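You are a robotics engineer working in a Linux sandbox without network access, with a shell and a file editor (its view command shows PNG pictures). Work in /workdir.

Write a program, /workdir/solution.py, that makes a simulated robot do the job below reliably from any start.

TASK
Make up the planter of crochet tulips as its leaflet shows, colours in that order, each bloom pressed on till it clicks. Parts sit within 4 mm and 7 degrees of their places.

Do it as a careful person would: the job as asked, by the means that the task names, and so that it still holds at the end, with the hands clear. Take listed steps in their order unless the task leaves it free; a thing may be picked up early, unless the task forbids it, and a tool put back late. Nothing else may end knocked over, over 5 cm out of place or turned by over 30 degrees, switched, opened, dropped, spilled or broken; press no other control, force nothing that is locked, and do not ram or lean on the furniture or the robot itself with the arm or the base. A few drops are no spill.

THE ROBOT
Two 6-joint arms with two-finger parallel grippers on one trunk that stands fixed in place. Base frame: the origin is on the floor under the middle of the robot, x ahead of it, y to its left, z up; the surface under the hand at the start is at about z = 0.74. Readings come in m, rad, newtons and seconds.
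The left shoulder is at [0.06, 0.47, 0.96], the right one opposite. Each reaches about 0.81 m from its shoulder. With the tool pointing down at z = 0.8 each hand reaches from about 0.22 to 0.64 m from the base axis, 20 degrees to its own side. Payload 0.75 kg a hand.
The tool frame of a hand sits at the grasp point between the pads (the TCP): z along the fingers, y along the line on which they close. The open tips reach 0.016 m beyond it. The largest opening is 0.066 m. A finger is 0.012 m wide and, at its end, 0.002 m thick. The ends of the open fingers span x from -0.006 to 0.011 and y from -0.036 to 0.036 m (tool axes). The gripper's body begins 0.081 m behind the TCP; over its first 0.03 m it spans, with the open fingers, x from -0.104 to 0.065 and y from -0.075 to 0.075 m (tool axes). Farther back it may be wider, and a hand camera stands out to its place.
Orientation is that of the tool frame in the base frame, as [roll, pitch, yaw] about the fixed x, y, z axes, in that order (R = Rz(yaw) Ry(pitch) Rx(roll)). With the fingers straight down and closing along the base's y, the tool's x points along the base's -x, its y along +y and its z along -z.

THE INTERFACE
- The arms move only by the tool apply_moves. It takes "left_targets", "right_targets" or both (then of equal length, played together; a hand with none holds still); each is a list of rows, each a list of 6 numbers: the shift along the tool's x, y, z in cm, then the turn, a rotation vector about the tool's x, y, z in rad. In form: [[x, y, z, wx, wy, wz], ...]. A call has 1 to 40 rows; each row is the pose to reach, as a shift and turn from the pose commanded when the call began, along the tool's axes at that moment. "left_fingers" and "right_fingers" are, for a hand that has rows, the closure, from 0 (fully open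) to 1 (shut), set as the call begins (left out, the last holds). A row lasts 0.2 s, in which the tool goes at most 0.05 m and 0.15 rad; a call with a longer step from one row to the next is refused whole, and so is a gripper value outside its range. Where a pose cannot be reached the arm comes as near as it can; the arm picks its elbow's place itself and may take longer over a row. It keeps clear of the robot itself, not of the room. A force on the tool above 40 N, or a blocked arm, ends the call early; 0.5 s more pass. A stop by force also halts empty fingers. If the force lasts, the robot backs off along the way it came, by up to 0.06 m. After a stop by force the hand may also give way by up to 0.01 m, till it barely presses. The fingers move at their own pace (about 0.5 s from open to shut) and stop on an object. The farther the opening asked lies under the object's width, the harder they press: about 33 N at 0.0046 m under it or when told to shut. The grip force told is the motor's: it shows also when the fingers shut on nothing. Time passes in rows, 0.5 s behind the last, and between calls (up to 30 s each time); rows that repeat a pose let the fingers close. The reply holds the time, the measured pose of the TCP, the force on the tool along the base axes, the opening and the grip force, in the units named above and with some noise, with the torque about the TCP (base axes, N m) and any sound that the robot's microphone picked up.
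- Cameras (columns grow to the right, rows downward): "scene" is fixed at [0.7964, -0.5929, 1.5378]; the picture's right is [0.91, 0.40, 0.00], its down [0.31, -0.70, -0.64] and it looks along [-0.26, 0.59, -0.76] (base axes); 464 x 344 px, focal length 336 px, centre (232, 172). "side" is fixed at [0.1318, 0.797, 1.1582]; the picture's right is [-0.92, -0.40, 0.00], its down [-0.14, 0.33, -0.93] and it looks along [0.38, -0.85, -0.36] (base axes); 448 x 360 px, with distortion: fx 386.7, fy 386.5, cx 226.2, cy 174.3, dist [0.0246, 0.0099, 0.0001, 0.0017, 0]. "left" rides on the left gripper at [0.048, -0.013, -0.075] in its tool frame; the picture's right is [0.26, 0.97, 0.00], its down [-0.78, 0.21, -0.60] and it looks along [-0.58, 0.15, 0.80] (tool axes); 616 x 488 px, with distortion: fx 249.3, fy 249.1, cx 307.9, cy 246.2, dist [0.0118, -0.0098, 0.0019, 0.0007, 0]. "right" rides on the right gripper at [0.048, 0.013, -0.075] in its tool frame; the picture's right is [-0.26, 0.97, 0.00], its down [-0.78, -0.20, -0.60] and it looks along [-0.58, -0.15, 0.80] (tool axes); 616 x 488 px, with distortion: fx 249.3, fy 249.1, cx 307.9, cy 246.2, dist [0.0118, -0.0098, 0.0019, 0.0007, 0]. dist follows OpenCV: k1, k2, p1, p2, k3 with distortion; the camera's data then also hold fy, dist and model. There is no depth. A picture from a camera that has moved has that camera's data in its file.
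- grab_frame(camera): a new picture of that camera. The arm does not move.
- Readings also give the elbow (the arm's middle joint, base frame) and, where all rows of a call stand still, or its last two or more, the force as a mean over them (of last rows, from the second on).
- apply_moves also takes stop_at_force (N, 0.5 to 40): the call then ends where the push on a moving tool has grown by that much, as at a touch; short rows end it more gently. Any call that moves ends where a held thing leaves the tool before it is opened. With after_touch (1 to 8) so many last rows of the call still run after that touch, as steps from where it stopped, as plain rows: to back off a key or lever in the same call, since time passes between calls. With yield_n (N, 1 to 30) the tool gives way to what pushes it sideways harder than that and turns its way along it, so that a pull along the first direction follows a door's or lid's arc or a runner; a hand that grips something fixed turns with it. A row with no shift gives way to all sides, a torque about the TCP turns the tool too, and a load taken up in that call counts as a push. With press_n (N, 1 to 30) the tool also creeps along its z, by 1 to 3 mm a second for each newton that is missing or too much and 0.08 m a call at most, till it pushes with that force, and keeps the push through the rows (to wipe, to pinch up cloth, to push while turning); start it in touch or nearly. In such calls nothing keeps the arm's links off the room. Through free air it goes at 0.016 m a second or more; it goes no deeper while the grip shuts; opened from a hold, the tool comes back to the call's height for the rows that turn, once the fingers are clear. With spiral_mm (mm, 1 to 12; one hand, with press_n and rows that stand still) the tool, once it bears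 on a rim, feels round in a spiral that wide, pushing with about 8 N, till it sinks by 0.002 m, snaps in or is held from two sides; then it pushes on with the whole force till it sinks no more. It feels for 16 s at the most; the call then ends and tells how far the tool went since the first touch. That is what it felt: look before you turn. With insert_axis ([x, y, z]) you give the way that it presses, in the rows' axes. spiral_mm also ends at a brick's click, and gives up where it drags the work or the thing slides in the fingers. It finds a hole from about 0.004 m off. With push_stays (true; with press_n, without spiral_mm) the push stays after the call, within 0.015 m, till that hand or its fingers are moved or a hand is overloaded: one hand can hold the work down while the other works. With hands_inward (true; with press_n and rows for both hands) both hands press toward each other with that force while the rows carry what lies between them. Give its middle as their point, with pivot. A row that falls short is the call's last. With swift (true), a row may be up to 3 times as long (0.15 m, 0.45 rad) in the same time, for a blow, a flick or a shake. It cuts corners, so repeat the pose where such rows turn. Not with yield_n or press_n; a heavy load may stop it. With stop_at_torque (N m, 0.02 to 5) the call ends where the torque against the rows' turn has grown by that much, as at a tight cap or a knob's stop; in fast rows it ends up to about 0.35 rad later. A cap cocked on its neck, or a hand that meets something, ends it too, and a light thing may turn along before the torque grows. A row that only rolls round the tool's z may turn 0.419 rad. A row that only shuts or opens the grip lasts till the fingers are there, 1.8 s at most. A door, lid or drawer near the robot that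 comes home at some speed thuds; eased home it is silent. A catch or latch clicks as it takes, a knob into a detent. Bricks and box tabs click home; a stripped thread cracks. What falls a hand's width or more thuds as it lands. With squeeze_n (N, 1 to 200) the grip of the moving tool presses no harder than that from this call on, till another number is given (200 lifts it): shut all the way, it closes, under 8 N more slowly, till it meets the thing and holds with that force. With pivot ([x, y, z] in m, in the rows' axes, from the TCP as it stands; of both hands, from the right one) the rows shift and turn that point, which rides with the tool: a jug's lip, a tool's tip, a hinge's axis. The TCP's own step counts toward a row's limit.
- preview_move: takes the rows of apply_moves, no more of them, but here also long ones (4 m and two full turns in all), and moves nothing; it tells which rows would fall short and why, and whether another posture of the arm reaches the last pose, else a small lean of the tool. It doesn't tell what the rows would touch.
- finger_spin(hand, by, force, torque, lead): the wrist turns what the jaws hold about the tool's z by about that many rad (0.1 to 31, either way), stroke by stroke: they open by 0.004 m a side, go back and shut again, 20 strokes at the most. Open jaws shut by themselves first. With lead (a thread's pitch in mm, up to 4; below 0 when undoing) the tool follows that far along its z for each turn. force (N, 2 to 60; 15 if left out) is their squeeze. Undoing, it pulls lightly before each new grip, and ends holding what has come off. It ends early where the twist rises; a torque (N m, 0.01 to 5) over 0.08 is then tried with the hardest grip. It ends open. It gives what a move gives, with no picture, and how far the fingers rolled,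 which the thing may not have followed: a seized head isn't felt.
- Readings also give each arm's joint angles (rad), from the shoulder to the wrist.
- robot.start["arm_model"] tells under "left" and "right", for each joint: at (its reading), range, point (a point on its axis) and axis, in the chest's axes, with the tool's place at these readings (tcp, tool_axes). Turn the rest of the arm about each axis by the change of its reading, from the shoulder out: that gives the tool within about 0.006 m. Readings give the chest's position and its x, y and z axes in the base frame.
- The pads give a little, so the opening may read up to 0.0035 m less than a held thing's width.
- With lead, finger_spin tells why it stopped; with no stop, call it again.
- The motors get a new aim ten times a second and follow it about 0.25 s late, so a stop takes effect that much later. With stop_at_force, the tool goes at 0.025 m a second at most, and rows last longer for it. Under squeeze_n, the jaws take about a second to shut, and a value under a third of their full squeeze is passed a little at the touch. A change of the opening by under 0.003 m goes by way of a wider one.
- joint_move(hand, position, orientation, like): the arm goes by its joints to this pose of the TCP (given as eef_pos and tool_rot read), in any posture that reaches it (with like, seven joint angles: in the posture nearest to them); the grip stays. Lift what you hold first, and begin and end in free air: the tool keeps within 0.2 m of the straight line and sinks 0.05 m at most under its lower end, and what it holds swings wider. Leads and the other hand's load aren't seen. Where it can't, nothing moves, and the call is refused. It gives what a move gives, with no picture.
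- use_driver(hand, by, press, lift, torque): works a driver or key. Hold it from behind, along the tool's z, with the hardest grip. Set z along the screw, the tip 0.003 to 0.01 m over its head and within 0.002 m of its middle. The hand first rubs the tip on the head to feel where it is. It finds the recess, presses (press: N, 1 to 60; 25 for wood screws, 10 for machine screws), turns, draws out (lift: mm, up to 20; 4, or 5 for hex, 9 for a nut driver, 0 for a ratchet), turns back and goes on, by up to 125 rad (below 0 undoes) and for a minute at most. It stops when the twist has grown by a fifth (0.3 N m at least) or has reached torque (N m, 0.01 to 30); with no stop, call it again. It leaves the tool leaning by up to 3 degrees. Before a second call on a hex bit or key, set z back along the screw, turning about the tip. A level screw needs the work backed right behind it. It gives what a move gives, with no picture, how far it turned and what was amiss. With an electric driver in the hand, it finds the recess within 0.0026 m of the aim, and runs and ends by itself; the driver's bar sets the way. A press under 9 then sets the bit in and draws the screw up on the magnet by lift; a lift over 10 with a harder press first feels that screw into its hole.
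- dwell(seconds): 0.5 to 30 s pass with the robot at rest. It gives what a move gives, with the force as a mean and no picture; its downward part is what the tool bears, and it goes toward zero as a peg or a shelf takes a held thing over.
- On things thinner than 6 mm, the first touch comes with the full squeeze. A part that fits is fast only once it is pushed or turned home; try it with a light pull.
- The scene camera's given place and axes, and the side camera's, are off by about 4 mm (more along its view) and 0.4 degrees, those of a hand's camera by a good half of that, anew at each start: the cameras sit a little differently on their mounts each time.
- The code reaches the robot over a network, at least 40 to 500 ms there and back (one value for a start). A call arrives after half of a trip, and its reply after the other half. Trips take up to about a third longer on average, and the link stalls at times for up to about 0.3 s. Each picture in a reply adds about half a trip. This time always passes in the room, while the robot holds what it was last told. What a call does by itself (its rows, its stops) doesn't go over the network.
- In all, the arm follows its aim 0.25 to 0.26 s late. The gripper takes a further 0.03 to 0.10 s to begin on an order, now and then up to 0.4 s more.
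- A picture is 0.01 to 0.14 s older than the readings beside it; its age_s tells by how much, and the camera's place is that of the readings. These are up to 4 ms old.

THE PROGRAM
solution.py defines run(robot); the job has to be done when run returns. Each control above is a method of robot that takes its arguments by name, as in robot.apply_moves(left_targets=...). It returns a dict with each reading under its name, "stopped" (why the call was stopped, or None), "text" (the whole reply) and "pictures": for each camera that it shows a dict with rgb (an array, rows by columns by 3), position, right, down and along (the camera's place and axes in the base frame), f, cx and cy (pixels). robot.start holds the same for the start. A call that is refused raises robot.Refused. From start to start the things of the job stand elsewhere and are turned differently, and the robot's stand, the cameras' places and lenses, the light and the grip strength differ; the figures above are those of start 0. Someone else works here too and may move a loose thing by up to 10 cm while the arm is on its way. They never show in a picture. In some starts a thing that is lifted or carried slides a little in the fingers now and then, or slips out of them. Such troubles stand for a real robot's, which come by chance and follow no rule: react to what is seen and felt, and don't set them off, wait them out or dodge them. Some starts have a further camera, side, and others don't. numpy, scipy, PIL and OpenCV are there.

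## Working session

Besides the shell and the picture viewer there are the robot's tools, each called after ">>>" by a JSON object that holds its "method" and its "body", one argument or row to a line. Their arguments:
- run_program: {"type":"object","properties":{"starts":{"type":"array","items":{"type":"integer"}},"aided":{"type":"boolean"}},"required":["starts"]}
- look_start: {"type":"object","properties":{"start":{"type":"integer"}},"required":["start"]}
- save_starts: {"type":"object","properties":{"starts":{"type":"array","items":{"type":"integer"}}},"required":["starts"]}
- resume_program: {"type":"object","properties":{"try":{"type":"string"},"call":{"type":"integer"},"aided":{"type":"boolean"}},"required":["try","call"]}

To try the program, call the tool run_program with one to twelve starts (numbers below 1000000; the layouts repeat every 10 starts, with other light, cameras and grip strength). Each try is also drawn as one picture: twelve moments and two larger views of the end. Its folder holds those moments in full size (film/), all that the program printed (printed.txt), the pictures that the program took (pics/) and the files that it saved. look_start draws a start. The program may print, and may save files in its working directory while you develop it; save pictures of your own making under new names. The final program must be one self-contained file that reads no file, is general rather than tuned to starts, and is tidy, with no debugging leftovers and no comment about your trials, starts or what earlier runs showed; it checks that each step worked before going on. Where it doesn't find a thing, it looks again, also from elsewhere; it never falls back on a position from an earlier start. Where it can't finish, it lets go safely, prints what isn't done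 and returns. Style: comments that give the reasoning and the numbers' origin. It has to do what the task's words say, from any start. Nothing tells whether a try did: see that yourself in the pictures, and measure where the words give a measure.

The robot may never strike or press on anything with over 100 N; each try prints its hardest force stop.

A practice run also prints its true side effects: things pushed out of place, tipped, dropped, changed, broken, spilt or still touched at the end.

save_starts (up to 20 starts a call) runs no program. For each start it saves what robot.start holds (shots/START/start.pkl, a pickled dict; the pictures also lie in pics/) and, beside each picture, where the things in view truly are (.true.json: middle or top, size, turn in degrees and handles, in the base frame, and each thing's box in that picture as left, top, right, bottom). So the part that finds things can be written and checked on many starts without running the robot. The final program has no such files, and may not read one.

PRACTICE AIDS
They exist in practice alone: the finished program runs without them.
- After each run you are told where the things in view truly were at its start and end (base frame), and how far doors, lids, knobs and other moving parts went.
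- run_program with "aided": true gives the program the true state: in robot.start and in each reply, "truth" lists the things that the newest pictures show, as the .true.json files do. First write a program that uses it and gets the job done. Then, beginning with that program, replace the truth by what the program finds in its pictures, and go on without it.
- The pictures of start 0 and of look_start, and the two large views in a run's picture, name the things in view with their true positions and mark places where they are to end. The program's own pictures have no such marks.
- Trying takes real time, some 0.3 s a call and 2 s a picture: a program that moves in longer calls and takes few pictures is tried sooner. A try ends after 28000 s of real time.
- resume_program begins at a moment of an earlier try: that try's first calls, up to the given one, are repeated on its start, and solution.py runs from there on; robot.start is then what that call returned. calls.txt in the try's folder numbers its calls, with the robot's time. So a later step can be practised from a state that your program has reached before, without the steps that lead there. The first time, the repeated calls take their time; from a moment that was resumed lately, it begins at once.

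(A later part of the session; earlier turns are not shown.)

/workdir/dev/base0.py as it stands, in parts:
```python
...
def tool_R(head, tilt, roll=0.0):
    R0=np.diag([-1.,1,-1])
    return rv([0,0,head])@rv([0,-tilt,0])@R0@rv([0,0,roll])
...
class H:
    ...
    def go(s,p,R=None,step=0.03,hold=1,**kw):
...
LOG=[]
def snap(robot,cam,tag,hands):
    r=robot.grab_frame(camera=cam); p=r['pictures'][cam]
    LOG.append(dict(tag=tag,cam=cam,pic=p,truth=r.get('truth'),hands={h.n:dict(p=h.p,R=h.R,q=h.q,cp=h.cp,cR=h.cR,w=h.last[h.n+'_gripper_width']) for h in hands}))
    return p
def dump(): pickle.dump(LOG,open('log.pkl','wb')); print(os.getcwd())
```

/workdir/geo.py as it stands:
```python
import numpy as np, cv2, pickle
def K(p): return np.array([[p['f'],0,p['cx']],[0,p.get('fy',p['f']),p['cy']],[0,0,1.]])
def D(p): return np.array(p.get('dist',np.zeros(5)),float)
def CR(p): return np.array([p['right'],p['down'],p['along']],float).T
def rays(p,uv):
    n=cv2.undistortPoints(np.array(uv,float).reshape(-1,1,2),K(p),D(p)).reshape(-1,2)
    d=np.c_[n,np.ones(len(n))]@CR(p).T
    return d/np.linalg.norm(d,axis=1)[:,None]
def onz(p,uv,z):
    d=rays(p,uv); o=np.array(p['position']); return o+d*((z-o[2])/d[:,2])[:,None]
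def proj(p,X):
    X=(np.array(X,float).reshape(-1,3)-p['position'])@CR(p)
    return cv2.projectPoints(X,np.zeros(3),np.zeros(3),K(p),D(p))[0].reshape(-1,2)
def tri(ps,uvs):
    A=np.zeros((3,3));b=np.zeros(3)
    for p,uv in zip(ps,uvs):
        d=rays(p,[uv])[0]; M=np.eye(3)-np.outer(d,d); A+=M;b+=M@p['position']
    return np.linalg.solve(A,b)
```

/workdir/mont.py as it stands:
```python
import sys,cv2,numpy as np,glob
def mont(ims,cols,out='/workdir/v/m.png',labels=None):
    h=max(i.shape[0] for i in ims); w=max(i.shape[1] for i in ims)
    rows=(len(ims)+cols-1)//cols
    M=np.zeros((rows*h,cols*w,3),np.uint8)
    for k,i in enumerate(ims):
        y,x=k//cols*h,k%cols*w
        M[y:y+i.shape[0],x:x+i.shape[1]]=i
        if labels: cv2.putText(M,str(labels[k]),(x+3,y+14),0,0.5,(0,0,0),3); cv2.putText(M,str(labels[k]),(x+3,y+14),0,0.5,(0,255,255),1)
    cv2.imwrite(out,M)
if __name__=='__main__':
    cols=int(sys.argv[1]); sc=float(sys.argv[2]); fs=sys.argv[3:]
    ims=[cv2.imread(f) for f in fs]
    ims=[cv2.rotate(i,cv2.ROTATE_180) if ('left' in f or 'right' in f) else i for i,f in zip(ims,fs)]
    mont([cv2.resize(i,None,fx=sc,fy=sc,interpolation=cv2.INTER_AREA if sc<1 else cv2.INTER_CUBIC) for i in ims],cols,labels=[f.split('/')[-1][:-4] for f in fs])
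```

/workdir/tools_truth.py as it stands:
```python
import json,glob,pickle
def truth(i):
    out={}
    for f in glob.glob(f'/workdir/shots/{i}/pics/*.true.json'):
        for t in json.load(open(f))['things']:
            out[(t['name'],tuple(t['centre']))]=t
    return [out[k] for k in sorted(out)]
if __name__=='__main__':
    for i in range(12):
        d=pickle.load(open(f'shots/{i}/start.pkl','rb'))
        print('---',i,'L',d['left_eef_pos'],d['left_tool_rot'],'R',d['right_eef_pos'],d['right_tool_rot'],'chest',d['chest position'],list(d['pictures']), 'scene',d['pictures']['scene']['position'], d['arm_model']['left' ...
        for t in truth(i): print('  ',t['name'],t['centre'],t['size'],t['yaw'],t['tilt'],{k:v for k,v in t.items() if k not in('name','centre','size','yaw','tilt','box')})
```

View /workdir/v/m.png

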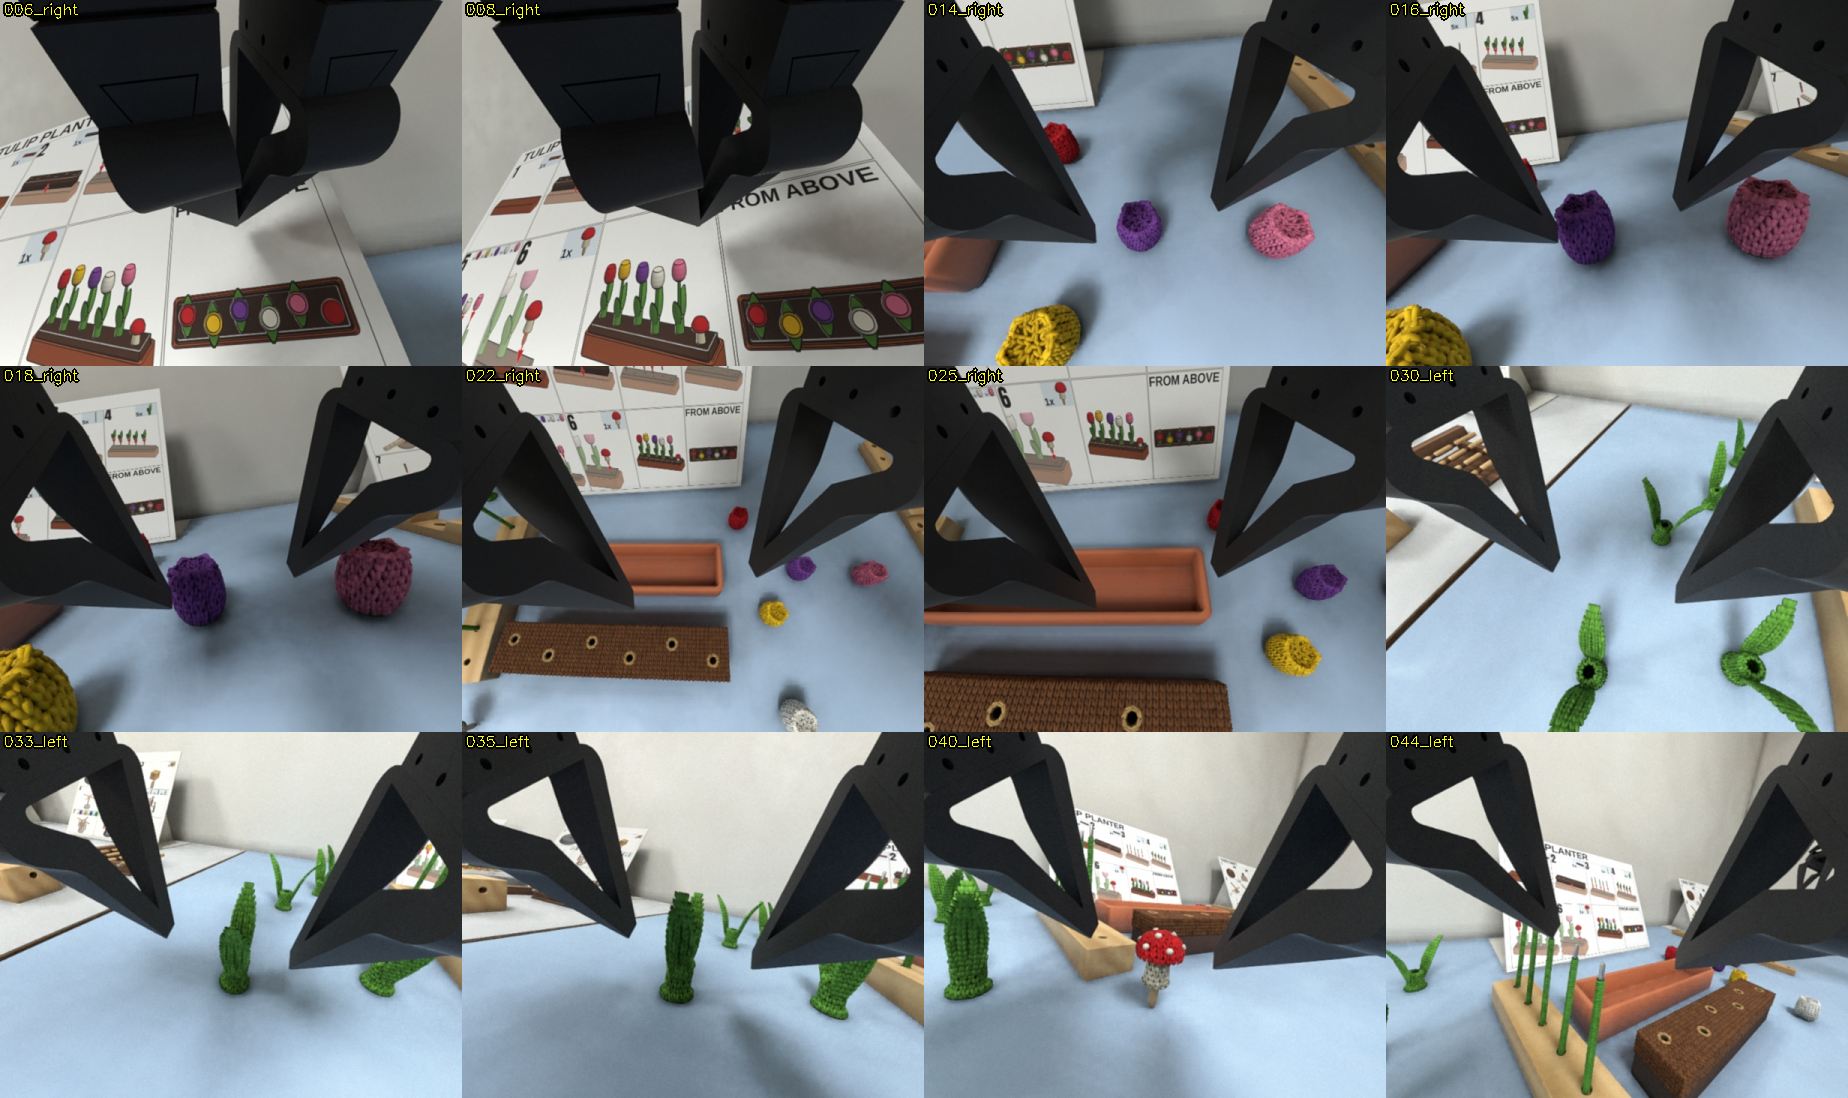

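```bash
cd /workdir; cat > crop.py <<'E'
import cv2,numpy as np
from mont import mont
def crop(f,x0,y0,x1,y1,sc,gamma=0.75):
    i=cv2.imread(f)
    if 'left' in f or 'right' in f: i=cv2.rotate(i,cv2.ROTATE_180)
    c=cv2.resize(i[y0:y1,x0:x1],None,fx=sc,fy=sc,interpolation=cv2.INTER_CUBIC)
    return (255*(c/255.)**gamma).astype(np.uint8)
E
python3 -c "
from crop import *
P='runs/005_start0/pics/'
a=crop(P+'006_right.png',220,360,500,488,3.2); b=crop(P+'008_right.png',150,330,350,488,4)
c=crop(P+'046_left.png',180,200,460,400,3.2); d=crop(P+'040_left.png',230,240,400,380,4)
mont([a,b,c,d],2)
"
```

```text
(no output)
```

View /workdir/v/m.png

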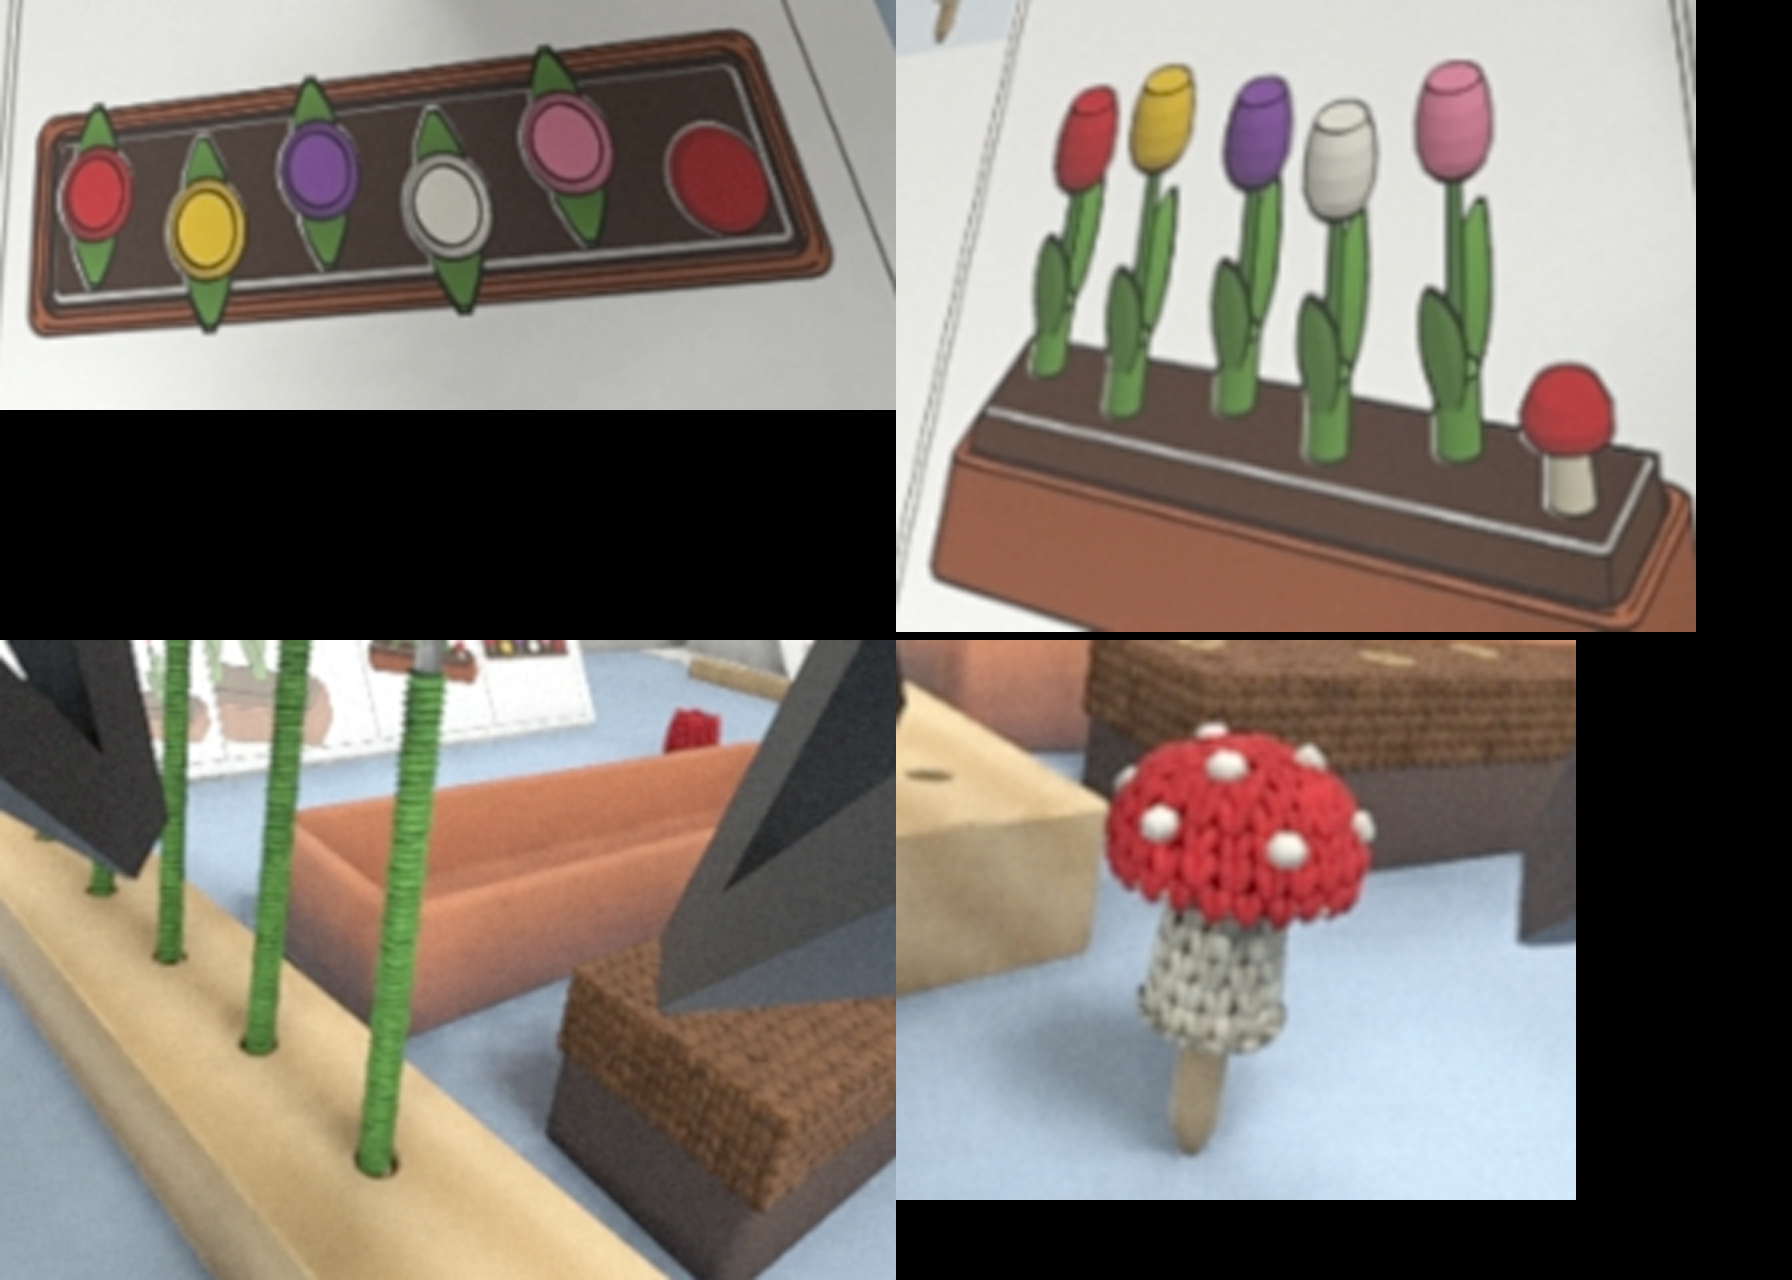

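```bash
cd /workdir
cat > dev/e2.py <<'E'
def run(robot):
    L=H(robot,'left'); R=H(robot,'right'); hs=[L,R]
    d=np.radians; rng=np.random.default_rng(1)
    T={t['name']:t for t in robot.start['truth']}
    c=np.array(T['clay planter']['centre'])
    for h,o in ((R,L),(L,R)):
        sg=1 if h is L else -1
        o.go([0.3,-0.5*sg,1.1],tool_R(0,d(10)),hold=0)
        h.go([0.35,0.25*sg,1.05],tool_R(-sg*d(20),d(10)),hold=0)
        n=0
        while n<32:
            p=np.array([rng.uniform(0.28,0.62),sg*rng.uniform(-0.05,0.45),rng.uniform(0.86,1.08)])
            if p[2]<0.96 and p[1]>0.05 and p[0]>0.33: continue
            aim=np.array([0.62,c[1]*0.5+0.05*sg,0])
            hd=np.arctan2(aim[1]-p[1],aim[0]-p[0])+rng.uniform(-0.5,0.5)
            t=d(rng.uniform(-10,45))
            if abs(hd)>d(85): continue
            Rm=tool_R(hd,t); w=p-0.2*Rm[:,2]
            if np.linalg.norm(w-h.sh)>0.59: continue
            if min(p[2],h.cp[2])<0.96: 
                h.go([h.cp[0],h.cp[1],max(h.cp[2],0.97)],hold=0); h.go([p[0],p[1],max(p[2],0.97)],Rm,hold=0)
            h.go(p,Rm,hold=3); snap(robot,h.n,f'c{n}',hs); n+=1
        h.go([h.cp[0],h.cp[1],1.05],hold=0)
    LOG.append(dict(tag='start',start=robot.start))
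    dump()
E
cat dev/base0.py dev/e2.py > solution.py
```

```text
(no output)
```

>>> {"method": "run_program", "body": {
  "starts": [0,13],
  "aided": true
}}

```text
start 0: the program ran to its end; ended at 324 s after 202 calls; force stops 0; side effects: none; picture: runs/006_start0/film.png
truly, at the start (base frame, m): clay planter middle [0.561, -0.029, 0.763], turned -94.0 degrees; soil pad middle [0.449, -0.032, 0.766], turned -95.0 degrees; tulip stem middle [0.484, 0.173, 0.814], turned -87.0 degrees; leaf pair middle [0.385, 0.372, 0.776], turned 102.0 degrees; tulip stem middle [0.524, 0.174, 0.814], turned -87.0 degrees; leaf pair middle [0.629, 0.311, 0.776], turned 122.0 degrees; tulip stem middle [0.57, 0.175, 0.814], turned -87.0 degrees; leaf pair middle [0.752, 0.285, 0.776], turned -144.0 degrees; tulip stem middle [0.608, 0.178, 0.814], turned -87.0 degrees; leaf pair middle [0.435, 0.265, 0.776], turned -83.0 degrees; tulip stem middle [0.651, 0.177, 0.814], turned -87.0 degrees; leaf pair middle [0.543, 0.359, 0.776], turned -13.0 degrees; crochet toadstool middle [0.364, 0.159, 0.769], turned 75.0 degrees; tulip bloom middle [0.646, -0.225, 0.76], turned 17.0 degrees; tulip bloom middle [0.481, -0.249, 0.76], turned 111.0 degrees; tulip bloom middle [0.545, -0.308, 0.76], turned 111.0 degrees
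truly, at the end (base frame, m): clay planter middle [0.561, -0.029, 0.763], turned -94.0 degrees; soil pad middle [0.449, -0.032, 0.766], turned -95.0 degrees; tulip stem middle [0.484, 0.173, 0.814], turned -87.0 degrees; leaf pair middle [0.385, 0.372, 0.776], turned 102.0 degrees; tulip stem middle [0.524, 0.174, 0.814], turned -87.0 degrees; leaf pair middle [0.629, 0.311, 0.776], turned 122.0 degrees; tulip stem middle [0.57, 0.175, 0.814], turned -87.0 degrees; leaf pair middle [0.752, 0.285, 0.776], turned -144.0 degrees; tulip stem middle [0.608, 0.178, 0.814], turned -87.0 degrees; leaf pair middle [0.435, 0.265, 0.776], turned -83.0 degrees; tulip stem middle [0.651, 0.177, 0.814], turned -87.0 degrees; leaf pair middle [0.543, 0.359, 0.776], turned -13.0 degrees; crochet toadstool middle [0.364, 0.159, 0.769], turned 75.0 degrees; tulip bloom middle [0.646, -0.225, 0.76], turned 17.0 degrees; tulip bloom middle [0.481, -0.249, 0.76], turned 111.0 degrees; tulip bloom middle [0.545, -0.308, 0.76], turned 111.0 degrees
/workdir/runs/006_start0

start 13: the program ran to its end; ended at 261 s after 202 calls; force stops 0; side effects: none; picture: runs/006_start13/film.png
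truly, at the start (base frame, m): clay planter middle [0.614, 0.125, 0.763], turned -92.0 degrees; soil pad middle [0.444, 0.073, 0.766], turned 88.0 degrees; tulip stem middle [0.442, 0.348, 0.814], turned -96.0 degrees; leaf pair middle [0.43, 0.582, 0.776], turned -70.0 degrees; tulip stem middle [0.481, 0.343, 0.814], turned -96.0 degrees; leaf pair middle [0.449, 0.494, 0.776], turned -157.0 degrees; tulip stem middle [0.527, 0.337, 0.814], turned -96.0 degrees; leaf pair middle [0.782, 0.479, 0.776], turned 158.0 degrees; tulip stem middle [0.565, 0.334, 0.814], turned -96.0 degrees; leaf pair middle [0.713, 0.41, 0.776], turned 2.0 degrees; tulip stem middle [0.608, 0.327, 0.814], turned -96.0 degrees; leaf pair middle [0.555, 0.427, 0.776], turned -130.0 degrees; crochet toadstool middle [0.517, 0.222, 0.769], turned -120.0 degrees; tulip bloom middle [0.282, 0.041, 0.76], turned 172.0 degrees; tulip bloom middle [0.726, -0.18, 0.76], turned 17.0 degrees; tulip bloom middle [0.49, -0.265, 0.76], turned 145.0 degrees
truly, at the end (base frame, m): clay planter middle [0.614, 0.125, 0.763], turned -92.0 degrees; soil pad middle [0.444, 0.073, 0.766], turned 88.0 degrees; tulip stem middle [0.442, 0.348, 0.814], turned -96.0 degrees; leaf pair middle [0.43, 0.582, 0.776], turned -70.0 degrees; tulip stem middle [0.481, 0.343, 0.814], turned -96.0 degrees; leaf pair middle [0.449, 0.494, 0.776], turned -157.0 degrees; tulip stem middle [0.527, 0.337, 0.814], turned -96.0 degrees; leaf pair middle [0.782, 0.479, 0.776], turned 158.0 degrees; tulip stem middle [0.565, 0.334, 0.814], turned -96.0 degrees; leaf pair middle [0.713, 0.41, 0.776], turned 2.0 degrees; tulip stem middle [0.608, 0.327, 0.814], turned -96.0 degrees; leaf pair middle [0.555, 0.427, 0.776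], turned -130.0 degrees; crochet toadstool middle [0.517, 0.222, 0.769], turned -120.0 degrees; tulip bloom middle [0.282, 0.041, 0.76], turned 172.0 degrees; tulip bloom middle [0.726, -0.18, 0.76], turned 17.0 degrees; tulip bloom middle [0.49, -0.265, 0.76], turned 145.0 degrees
/workdir/runs/006_start13
```

```bash
cd /workdir; cat > dev/sfm.py <<'E'
import sys; sys.path.insert(0,'/workdir')
from geo import *
from scipy.spatial.transform import Rotation as Rot
import scipy.sparse as sp, scipy.sparse.linalg as spl, itertools, time
run=sys.argv[1]
LOG=pickle.load(open(f'{run}/log.pkl','rb')); start=LOG[-1]['start']; V=LOG[:-1]
masks={}
for c in('left','right'):
    g=np.array([v['pic']['rgb'].max(2) for v in V if v['cam']==c]); m=(np.percentile(g,85,axis=0)>75).astype(np.uint8)
    masks[c]=cv2.erode(m,np.ones((11,11)))
sift=cv2.SIFT_create(1500,contrastThreshold=0.02,enable_precise_upscale=True)
for v in V:
    p=v['pic']; g=cv2.cvtColor(p['rgb'],cv2.COLOR_RGB2GRAY)
    m=masks[v['cam']]&cv2.erode((cv2.GaussianBlur(p['rgb'].max(2),(0,0),4)>45).astype(np.uint8),np.ones((5,5)))
    k,de=sift.detectAndCompute(g,m)
    v['uv']=np.array([x.pt for x in k]); v['de']=np.sqrt(de/de.sum(1)[:,None]).astype(np.float32)
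    v['n']=cv2.undistortPoints(v['uv'].reshape(-1,1,2),K(p),D(p)).reshape(-1,2); v['d']=rays(p,v['uv'])
par={}
def find(a):
    while par.setdefault(a,a)!=a: a=par[a]
    return a
for i,j in itertools.combinations(range(len(V)),2):
    a,b=V[i],V[j]; S=a['de']@b['de'].T
    o=np.argsort(-S,1)[:,:2]; r=np.arange(len(S)); d1=np.sqrt(np.maximum(0,2-2*S[r,o[:,0]])); d2=np.sqrt(np.maximum(0,2-2*S[r,o[:,1]]))
    ok=(d1<0.75*d2)&(S.argmax(0)[o[:,0]]==r); ia=r[ok]; ib=o[ok,0]
    t=b['pic']['position']-a['pic']['position']; n=np.cross(t,a['d'][ia]); n/=np.linalg.norm(n,axis=1)[:,None]
    g=np.abs((n*b['d'][ib]).sum(1))<0.2; ia=ia[g]; ib=ib[g]
    if len(ia)<20: continue
    E,m=cv2.findEssentialMat(a['n'][ia],b['n'][ib],np.eye(3),cv2.RANSAC,0.999,0.8/250)
    if m is None or m.sum()<18: continue
    for x,y in zip(ia[m.ravel()>0],ib[m.ravel()>0]): par[find((i,x))]=find((j,y))
tr={}
for k in list(par): tr.setdefault(find(k),[]).append(k)
tr=[t for t in tr.values() if len(t)>=3 and len({i for i,_ in t})==len(t)]
X=[];obs=[]
for t in tr:
    A=np.zeros((3,3));b=np.zeros(3)
    for i,k in t:
        d=V[i]['d'][k]; M=np.eye(3)-np.outer(d,d); A+=M; b+=M@V[i]['pic']['position']
    if np.linalg.eigvalsh(A)[0]<0.02: continue
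    x=np.linalg.solve(A,b)
    if not(0.6<x[2]<1.2 and 0.1<x[0]<1.2): continue
    if any(np.dot(x-V[i]['pic']['position'],V[i]['d'][k])<0.05 for i,k in t): continue
    for i,k in t: obs.append((i,len(X),*V[i]['n'][k]))
    X.append(x)
X=np.array(X); obs=np.array(obs); ci=obs[:,0].astype(int); xi=obs[:,1].astype(int); n=obs[:,2:]
print(len(X),len(obs),np.bincount(ci,minlength=len(V)))
def orth(M): u,_,vt=np.linalg.svd(M); return u@vt
C0=np.array([v['pic']['position'] for v in V]); R0=np.array([orth(CR(v['pic'])) for v in V]); C=C0.copy(); R=R0.copy()
def skew(v):
    S=np.zeros(v.shape[:-1]+(3,3)); S[...,0,1]=-v[...,2];S[...,0,2]=v[...,1];S[...,1,0]=v[...,2];S[...,1,2]=-v[...,0];S[...,2,0]=-v[...,1];S[...,2,1]=v[...,0]; return S
N=len(V)
for it,sc in enumerate([20,20,10,10,5,5,3,3,2,2,1,1,1,.7,.7,.7,.7,.7,.7,.7]):
    dx=X[xi]-C[ci]; P=np.einsum('nji,nj->ni',R[ci],dx); P[:,2]=np.maximum(P[:,2],0.02); e=(P[:,:2]/P[:,2:]-n)*250
    Jp=np.zeros((len(P),2,3)); Jp[:,0,0]=Jp[:,1,1]=1/P[:,2]; Jp[:,:,2]=-P[:,:2]/P[:,2:]**2; Jp*=250
    JX=Jp@R[ci].transpose(0,2,1); Jc=np.concatenate([-JX,JX@skew(dx)],2)
    w=1/np.sqrt(1+(e**2).sum(1)/sc**2)/0.5
    rows=np.arange(2*len(P)).reshape(-1,2,1)
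    J=sp.csr_matrix((np.r_[(Jc*w[:,None,None]).ravel(),(JX*w[:,None,None]).ravel()],(np.r_[np.broadcast_to(rows,Jc.shape).ravel(),np.broadcast_to(rows,JX.shape).ravel()],np.r_[np.broadcast_to(6*ci[:,None,None]+np.arange(6),Jc.shape).ravel(),np.broadcast_to(6*N+3*xi[:,None,None]+np.arange(3),JX.shape).ravel()])),shape=(2*len(P),6*N+3*len(X)))
    pw=np.r_[np.tile([1/.01**2]*3+[1/.07**2]*3,N),np.full(3*len(X),100.)]
    pe=np.r_[np.c_[C-C0,Rot.from_matrix(R@R0.transpose(0,2,1)).as_rotvec()].ravel(),np.zeros(3*len(X))]
    s=spl.spsolve((J.T@J+sp.diags(pw)).tocsc(),-(J.T@(e*w[:,None]).ravel()+pw*pe))
    C+=s[:6*N].reshape(-1,6)[:,:3]; R=Rot.from_rotvec(s[:6*N].reshape(-1,6)[:,3:]).as_matrix()@R; X+=s[6*N:].reshape(-1,3)
    if it%5==4: print(it,np.median(np.linalg.norm(e,axis=1)))
good=np.bincount(ci,weights=np.linalg.norm(e,axis=1)<1,minlength=N)
for v,c,r,g in zip(V,C,R,good):
    v['est']=dict(v['pic'],position=c,right=r[:,0],down=r[:,1],along=r[:,2]); v['good']=g
    for k in('de','d','n','uv'): v.pop(k)
pickle.dump((V,start,X,masks),open(f'{run}/sfm.pkl','wb'))
E
time python3 dev/sfm.py runs/006_start0;  python3 dev/sfm.py runs/006_start13
```

```text
1277 10148 [124 134 169 130 116 146 126 119 152 139 169 127 186 134 182 165 162 168
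 159 140 110 149  78 134 157 111 114  99 154 109 167  91 189  82 168 187
 117 223   9 231 268 154 110 262 225 123 175 249 175 167 117 152 216 218
 202 222 198 165 220 163 223 133 172 213]
4 0.5065937817944981
9 0.3546407506763899
14 0.3086429296145543
19 0.30071596871621786
1306 9649 [101 152 127 217 133 192 169 131 167 156 133 194 107 113 183 140 147 193
 171  53 171 124  88 146 152 172 101 122 180 148  93 100 163 202  21 254
 161 108 127 124 157  20 191 216 147 209 223 125 165 190  98 137 212 148
 163 225 212 189 240 141 149 185  95  76]
4 0.5112108578544223
9 0.3610423514861729
14 0.3011018082608384
19 0.291619154954066
real	0m47.857s
user	1m21.634s
sys	0m0.945s
```

```bash
cd /workdir; cat > dev/anch.py <<'E'
import sys; sys.path.insert(0,'/workdir')
from geo import *
from tools_truth import truth
from scipy.spatial.transform import Rotation as Rot
from scipy.optimize import least_squares
np.set_printoptions(precision=2,suppress=True,linewidth=170)
run=sys.argv[1]
V,start,X,masks=pickle.load(open(f'{run}/sfm.pkl','rb'))
V=[v for v in V if v['good']>40]
T=truth(int(run.split('start')[1]))
def blobs(v,kind):
    rgb=v['pic']['rgb']; h=cv2.cvtColor(cv2.GaussianBlur(rgb,(0,0),.7),cv2.COLOR_RGB2HSV).astype(int); H,S,Vv=h[...,0],h[...,1],h[...,2]
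    m={'red':((H<4)|(H>172))&(S>140),'yellow':(H>18)&(H<32)&(S>150),'purple':(H>122)&(H<145)&(S>100),'ring':(H>10)&(H<25)&(S>60)&(S<150)}[kind]&(Vv>25)
    m=cv2.morphologyEx(m.astype(np.uint8),cv2.MORPH_CLOSE,np.ones((3,3)))
    out=[]
    for c in cv2.findContours(m,cv2.RETR_EXTERNAL,cv2.CHAIN_APPROX_NONE)[0]:
        c=cv2.convexHull(c); M=cv2.moments(c)
        if M['m00']<80: continue
        x,y,w,hh=cv2.boundingRect(c)
        if x<3 or y<3 or x+w>612 or y+hh>484 or not masks[v['cam']][c[:,0,1],c[:,0,0]].all(): continue
        out.append((M['m10']/M['m00'],M['m01']/M['m00'],M['m00']))
    return out
A=[];B=[]
for t in T:
    if t['name']!='tulip bloom': continue
    c=np.array(t['centre']); ps=[];uv=[]
    for v in V:
        r=np.linalg.norm(c-v['est']['position'])
        if np.dot(c-v['est']['position'],v['est']['along'])<0.6*r: continue
        u=proj(v['est'],c)[0]
        for b in sum([blobs(v,k) for k in('red','yellow','purple')],[]):
            if np.hypot(*(u-b[:2]))<0.02*250/r and b[2]>0.8*np.pi*(0.017*250/r)**2: ps.append(v['est']); uv.append(b[:2])
    for _ in range(3):
        x=tri(ps,uv); e=np.array([np.linalg.norm(proj(p,x)[0]-u) for p,u in zip(ps,uv)]); k=e<2*np.median(e)
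        ps=[p for p,g in zip(ps,k) if g]; uv=[p for p,g in zip(uv,k) if g]
    print('bloom',c,len(ps),(x-c)*1000,np.median(e)); A.append(x);B.append(c)
# pad holes: dark spots on plane
pad=[t for t in T if t['name']=='soil pad'][0]; c=np.array(pad['centre']); a=np.radians(pad['yaw']); ax=np.array([[np.cos(a),np.sin(a),0],[-np.sin(a),np.cos(a),0]])
det=[]
for v in V:
    g=cv2.GaussianBlur(v['pic']['rgb'][...,0].astype(np.float32),(0,0),.8)
    bh=cv2.morphologyEx(g,cv2.MORPH_CLOSE,cv2.getStructuringElement(cv2.MORPH_ELLIPSE,(19,19)))
    m=((g<0.4*bh)&(bh>70)&(masks[v['cam']]>0)).astype(np.uint8)
    n,l,st,ce=cv2.connectedComponentsWithStats(m)
    for k in range(1,n):
        if st[k,4]<10 or st[k,4]<0.55*st[k,2]*st[k,3]: continue
        x=onz(v['est'],[ce[k]],0.792)[0]; q=ax@(x-c)
        if abs(q[0])<.15 and abs(q[1])<.025 and rays(v['est'],[ce[k]])[0][2]<-0.5: det.append((v['est'],ce[k],q))
Q=np.array([d[2] for d in det]); left=np.ones(len(Q),bool); holes=[]
for _ in range(6):
    cnt=((np.linalg.norm(Q[:,None]-Q[None],axis=2)<.006)&left).sum(1)*left; k=(np.linalg.norm(Q-Q[cnt.argmax()],axis=1)<.012)&left; left&=~k
    ps=[d[0] for d,g in zip(det,k) if g]; uv=[d[1] for d,g in zip(det,k) if g]
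    for _ in range(3):
        x=tri(ps,uv); e=np.array([np.linalg.norm(proj(p,x)[0]-u) for p,u in zip(ps,uv)]); k=e<2.5*np.median(e)
        ps=[p for p,g in zip(ps,k) if g]; uv=[p for p,g in zip(uv,k) if g]
    holes.append(x); print('hole',len(ps),np.median(e),ax@(x-c)*1000,x[2]*1000)
holes=np.array(sorted(holes,key=lambda x:(ax@(x-c))[0]))
# stem tops: highest green + pin -> skip; table plane from points
pickle.dump((A,B,holes),open(f'{run}/anch.pkl','wb'))
for v in V[::4]:
    e=v['est'];p=v['pic']; h=v['hands'][v['cam']]
    dR=CR(e)@CR(p).T; tcp=e['position']+dR@(h['p']-p['position'])
    print(v['cam'],h['q'],'dtcp',(tcp-h['p'])*1000,'drot base',np.degrees(Rot.from_matrix(dR).as_rotvec()),'tool',np.degrees(h['R'].T@Rot.from_matrix(dR).as_rotvec()))
E
python3 dev/anch.py runs/006_start0;  python3 dev/anch.py runs/006_start13
```

```text
bloom [ 0.48 -0.25  0.76] 15 [-2.31  1.06  4.26] 0.34524863983421084
bloom [ 0.55 -0.31  0.76] 11 [-2.99  1.98  4.18] 0.14599845472072664
bloom [ 0.65 -0.23  0.76] 22 [-2.73  0.84  4.1 ] 0.15699923961780105
hole 10 0.3004985389604149 [123.61 -10.09] 792.4648202001205
hole 10 0.2940679392270009 [-124.59    4.21] 791.7804295571293
hole 9 0.5693283951668092 [73.68  5.47] 792.3518431333371
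hole 5 0.2433524161276163 [ 24.68 -10.53] 792.1823606612548
hole 8 0.4687879912553383 [-74.66 -11.41] 791.8009447464468
hole 7 0.49791947088983024 [-25.36   4.61] 792.3968304899292
right [ 0.33  0.19  0.    1.69 -0.09  1.37 -0.69] dtcp [-2.74  7.42 -0.11] drot base [3.1  0.84 2.49] tool [-1.94 -2.24 -2.78]
right [-0.01  0.11  0.    1.84  0.66  0.95 -1.29] dtcp [1.14 0.75 7.4 ] drot base [ 1.44 -2.45  1.69] tool [-0.08 -2.53 -2.12]
right [ 0.91 -0.12  0.    1.77 -0.22  1.16  0.62] dtcp [-3.66  3.01 -0.08] drot base [0.58 0.96 2.96] tool [-1.93  0.73 -2.4 ]
right [ 0.53  0.23  0.    1.43  0.22  0.93 -0.39] dtcp [-1.89  0.05  3.87] drot base [ 1.23 -0.92  2.65] tool [-1.61 -1.5  -2.13]
right [ 0.14  0.13  0.    1.58  0.21  1.28 -0.91] dtcp [-1.39  5.68  4.32] drot base [ 2.37 -0.99  2.88] tool [-1.17 -2.49 -2.7 ]
right [-0.09 -0.05  0.    1.9   0.35  1.25 -1.45] dtcp [0.01 6.31 5.65] drot base [ 2.36 -1.95  2.43] tool [ 0.24 -2.82 -2.69]
right [ 0.7   0.18  0.    1.58 -0.09  0.74  0.16] dtcp [-2.52 -0.2   1.75] drot base [ 0.38 -0.33  2.21] tool [-1.43 -0.48 -1.7 ]
right [ 0.59 -0.22  0.    2.33  0.71  0.39 -0.95] dtcp [1.11 0.34 5.21] drot base [ 0.6  -1.45  0.91] tool [-0.01 -1.31 -1.25]
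left [ 0.98  0.19  0.    1.75 -0.22  1.08  1.09] dtcp [ 1.13  2.58 -1.82] drot base [ 2.08  0.15 -2.49] tool [-1.45  0.11  2.91]
left [ 0.13  0.28  0.    1.53 -0.07  1.41 -0.74] dtcp [-2.98 -1.16 -2.14] drot base [ 0.36  1.16 -2.75] tool [0.36 1.04 2.8 ]
left [ 0.07 -0.4   0.    2.13  0.1   1.25 -0.54] dtcp [-2.52 -2.19 -3.93] drot base [ 0.86  0.73 -2.78] tool [0.19 1.12 2.78]
left [ 0.11 -0.14  0.    1.86 -0.05  1.52 -0.51] dtcp [-3.23 -1.64 -2.84] drot base [ 0.44  1.03 -2.7 ] tool [-0.03  1.1   2.71]
left [ 1.02  0.15  0.    2.01 -0.38  0.72  0.98] dtcp [ 2.14  1.94 -2.85] drot base [ 2.44 -0.49 -2.3 ] tool [-1.43  0.25  3.06]
left [ 0.71  0.29  0.    1.21 -0.01  1.57  0.04] dtcp [-1.93  1.12 -2.74] drot base [ 1.45  0.27 -2.55] tool [-0.78  1.1   2.62]
left [ 0.98  0.2   0.    1.73 -0.12  1.12  0.93] dtcp [ 0.49  2.35 -1.58] drot base [ 1.89  0.11 -2.63] tool [-1.48  0.31  2.87]
left [ 0.17  0.01  0.    1.54 -0.03  1.72 -0.38] dtcp [-3.08 -1.19 -2.9 ] drot base [ 0.43  0.96 -2.65] tool [-0.22  1.09  2.62]
bloom [0.28 0.04 0.76] 7 [ 0.63 -2.63 -0.35] 0.19858168444352675
bloom [ 0.49 -0.27  0.76] 10 [ 5.33 -0.67  5.11] 0.2142283329774452
bloom [ 0.73 -0.18  0.76] 30 [4.31 2.59 6.74] 0.19939863357657547
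hole 14 0.17949002394570968 [26.27 -7.18] 790.047202208187
hole 17 0.21908781185336906 [76.31  9.55] 789.1412035152758
hole 15 0.23637772852579275 [-23.99   8.12] 790.3517972589962
hole 13 0.24860102001185197 [-73.85  -8.62] 790.9577495779722
hole 12 0.23115728121910942 [126.53  -5.79] 788.7481488087251
hole 9 0.3995362000455369 [-124.28    6.65] 790.9613645528044
right [ 0.34  0.18  0.    1.71 -0.09  1.35 -0.78] dtcp [0.53 1.79 3.72] drot base [ 2.33  2.4  -5.41] tool [-3.8  -1.13  4.98]
right [-0.02  0.12  0.    1.8   0.67  1.   -1.36] dtcp [ 6.15  3.61 11.56] drot base [ 5.29  2.95 -3.03] tool [-2.43 -3.06  5.54]
right [ 1.04  0.19  0.    1.74 -0.56  0.6   0.82] dtcp [  8.72 -12.01  -2.47] drot base [ 1.85  4.34 -5.75] tool [1.04 2.64 6.88]
right [ 0.37 -0.23  0.    2.4   0.08  0.84 -0.41] dtcp [3.06 0.94 2.09] drot base [ 2.47  2.97 -5.91] tool [-2.89  0.49  6.43]
right [ 1.13  0.59  0.    1.25 -0.44  1.01  1.05] dtcp [  6.27 -11.57  -2.77] drot base [ 1.    3.64 -5.66] tool [1.07 3.21 5.9 ]
right [ 0.44 -0.17  0.    1.83  0.41  1.03 -0.79] dtcp [-0.79  0.74  5.71] drot base [ 3.6   4.69 -2.76] tool [-3.29 -1.07  5.53]
right [-0.09 -0.03  0.    1.88  0.36  1.28 -1.52] dtcp [4.86 5.6  9.99] drot base [ 4.35  2.58 -3.94] tool [-2.03 -3.71  4.82]
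right [ 0.6   0.19  0.    1.56  0.27  0.79 -0.45] dtcp [ 2.15 -2.34  2.89] drot base [ 3.36  5.05 -3.26] tool [-2.88  0.39  6.24]
left [ 0.95  0.34  0.    1.72 -0.09  1.03  1.03] dtcp [ 2.9   1.91 -3.48] drot base [ 3.36 -3.34 -1.96] tool [-3.08 -3.44  2.24]
left [ 0.61 -0.62  0.    2.28 -0.21  1.04  0.46] dtcp [-1.88  5.69 -2.38] drot base [ 4.02 -2.33 -0.36] tool [-3.77 -1.43  2.34]
left [ 0.64  0.03  0.    1.62  0.    1.4  -0.07] dtcp [-0.12  5.96 -2.47] drot base [ 4.02 -2.31 -0.54] tool [-4.48  0.88  0.96]
left [ 0.12 -0.17  0.    1.72  0.05  1.52 -0.64] dtcp [-6.15  7.75 -3.04] drot base [ 4.02 -0.06 -0.23] tool [-2.92  2.72  0.49]
left [ 0.47 -0.5   0.    2.48  0.27  0.48 -0.39] dtcp [-5.83 -0.12 -9.48] drot base [ 3.64 -1.57 -2.24] tool [-1.46  1.01  4.19]
left [ 1.13  0.43  0.    1.1  -0.11  1.55  0.94] dtcp [ 2.54  1.98 -2.96] drot base [ 3.09 -4.28  0.16] tool [-3.82 -3.64  0.25]
left [ 0.67  0.36  0.    1.31 -0.08  1.26  0.35] dtcp [-0.87  4.38 -1.94] drot base [ 4.02 -2.58 -0.48] tool [-4.42 -1.09  1.51]
left [-0.16 -0.5   0.    2.29  0.62  1.21 -1.43] dtcp [-10.97   3.22 -12.5 ] drot base [ 3.25  0.73 -2.  ] tool [0.46 3.21 2.14]
```

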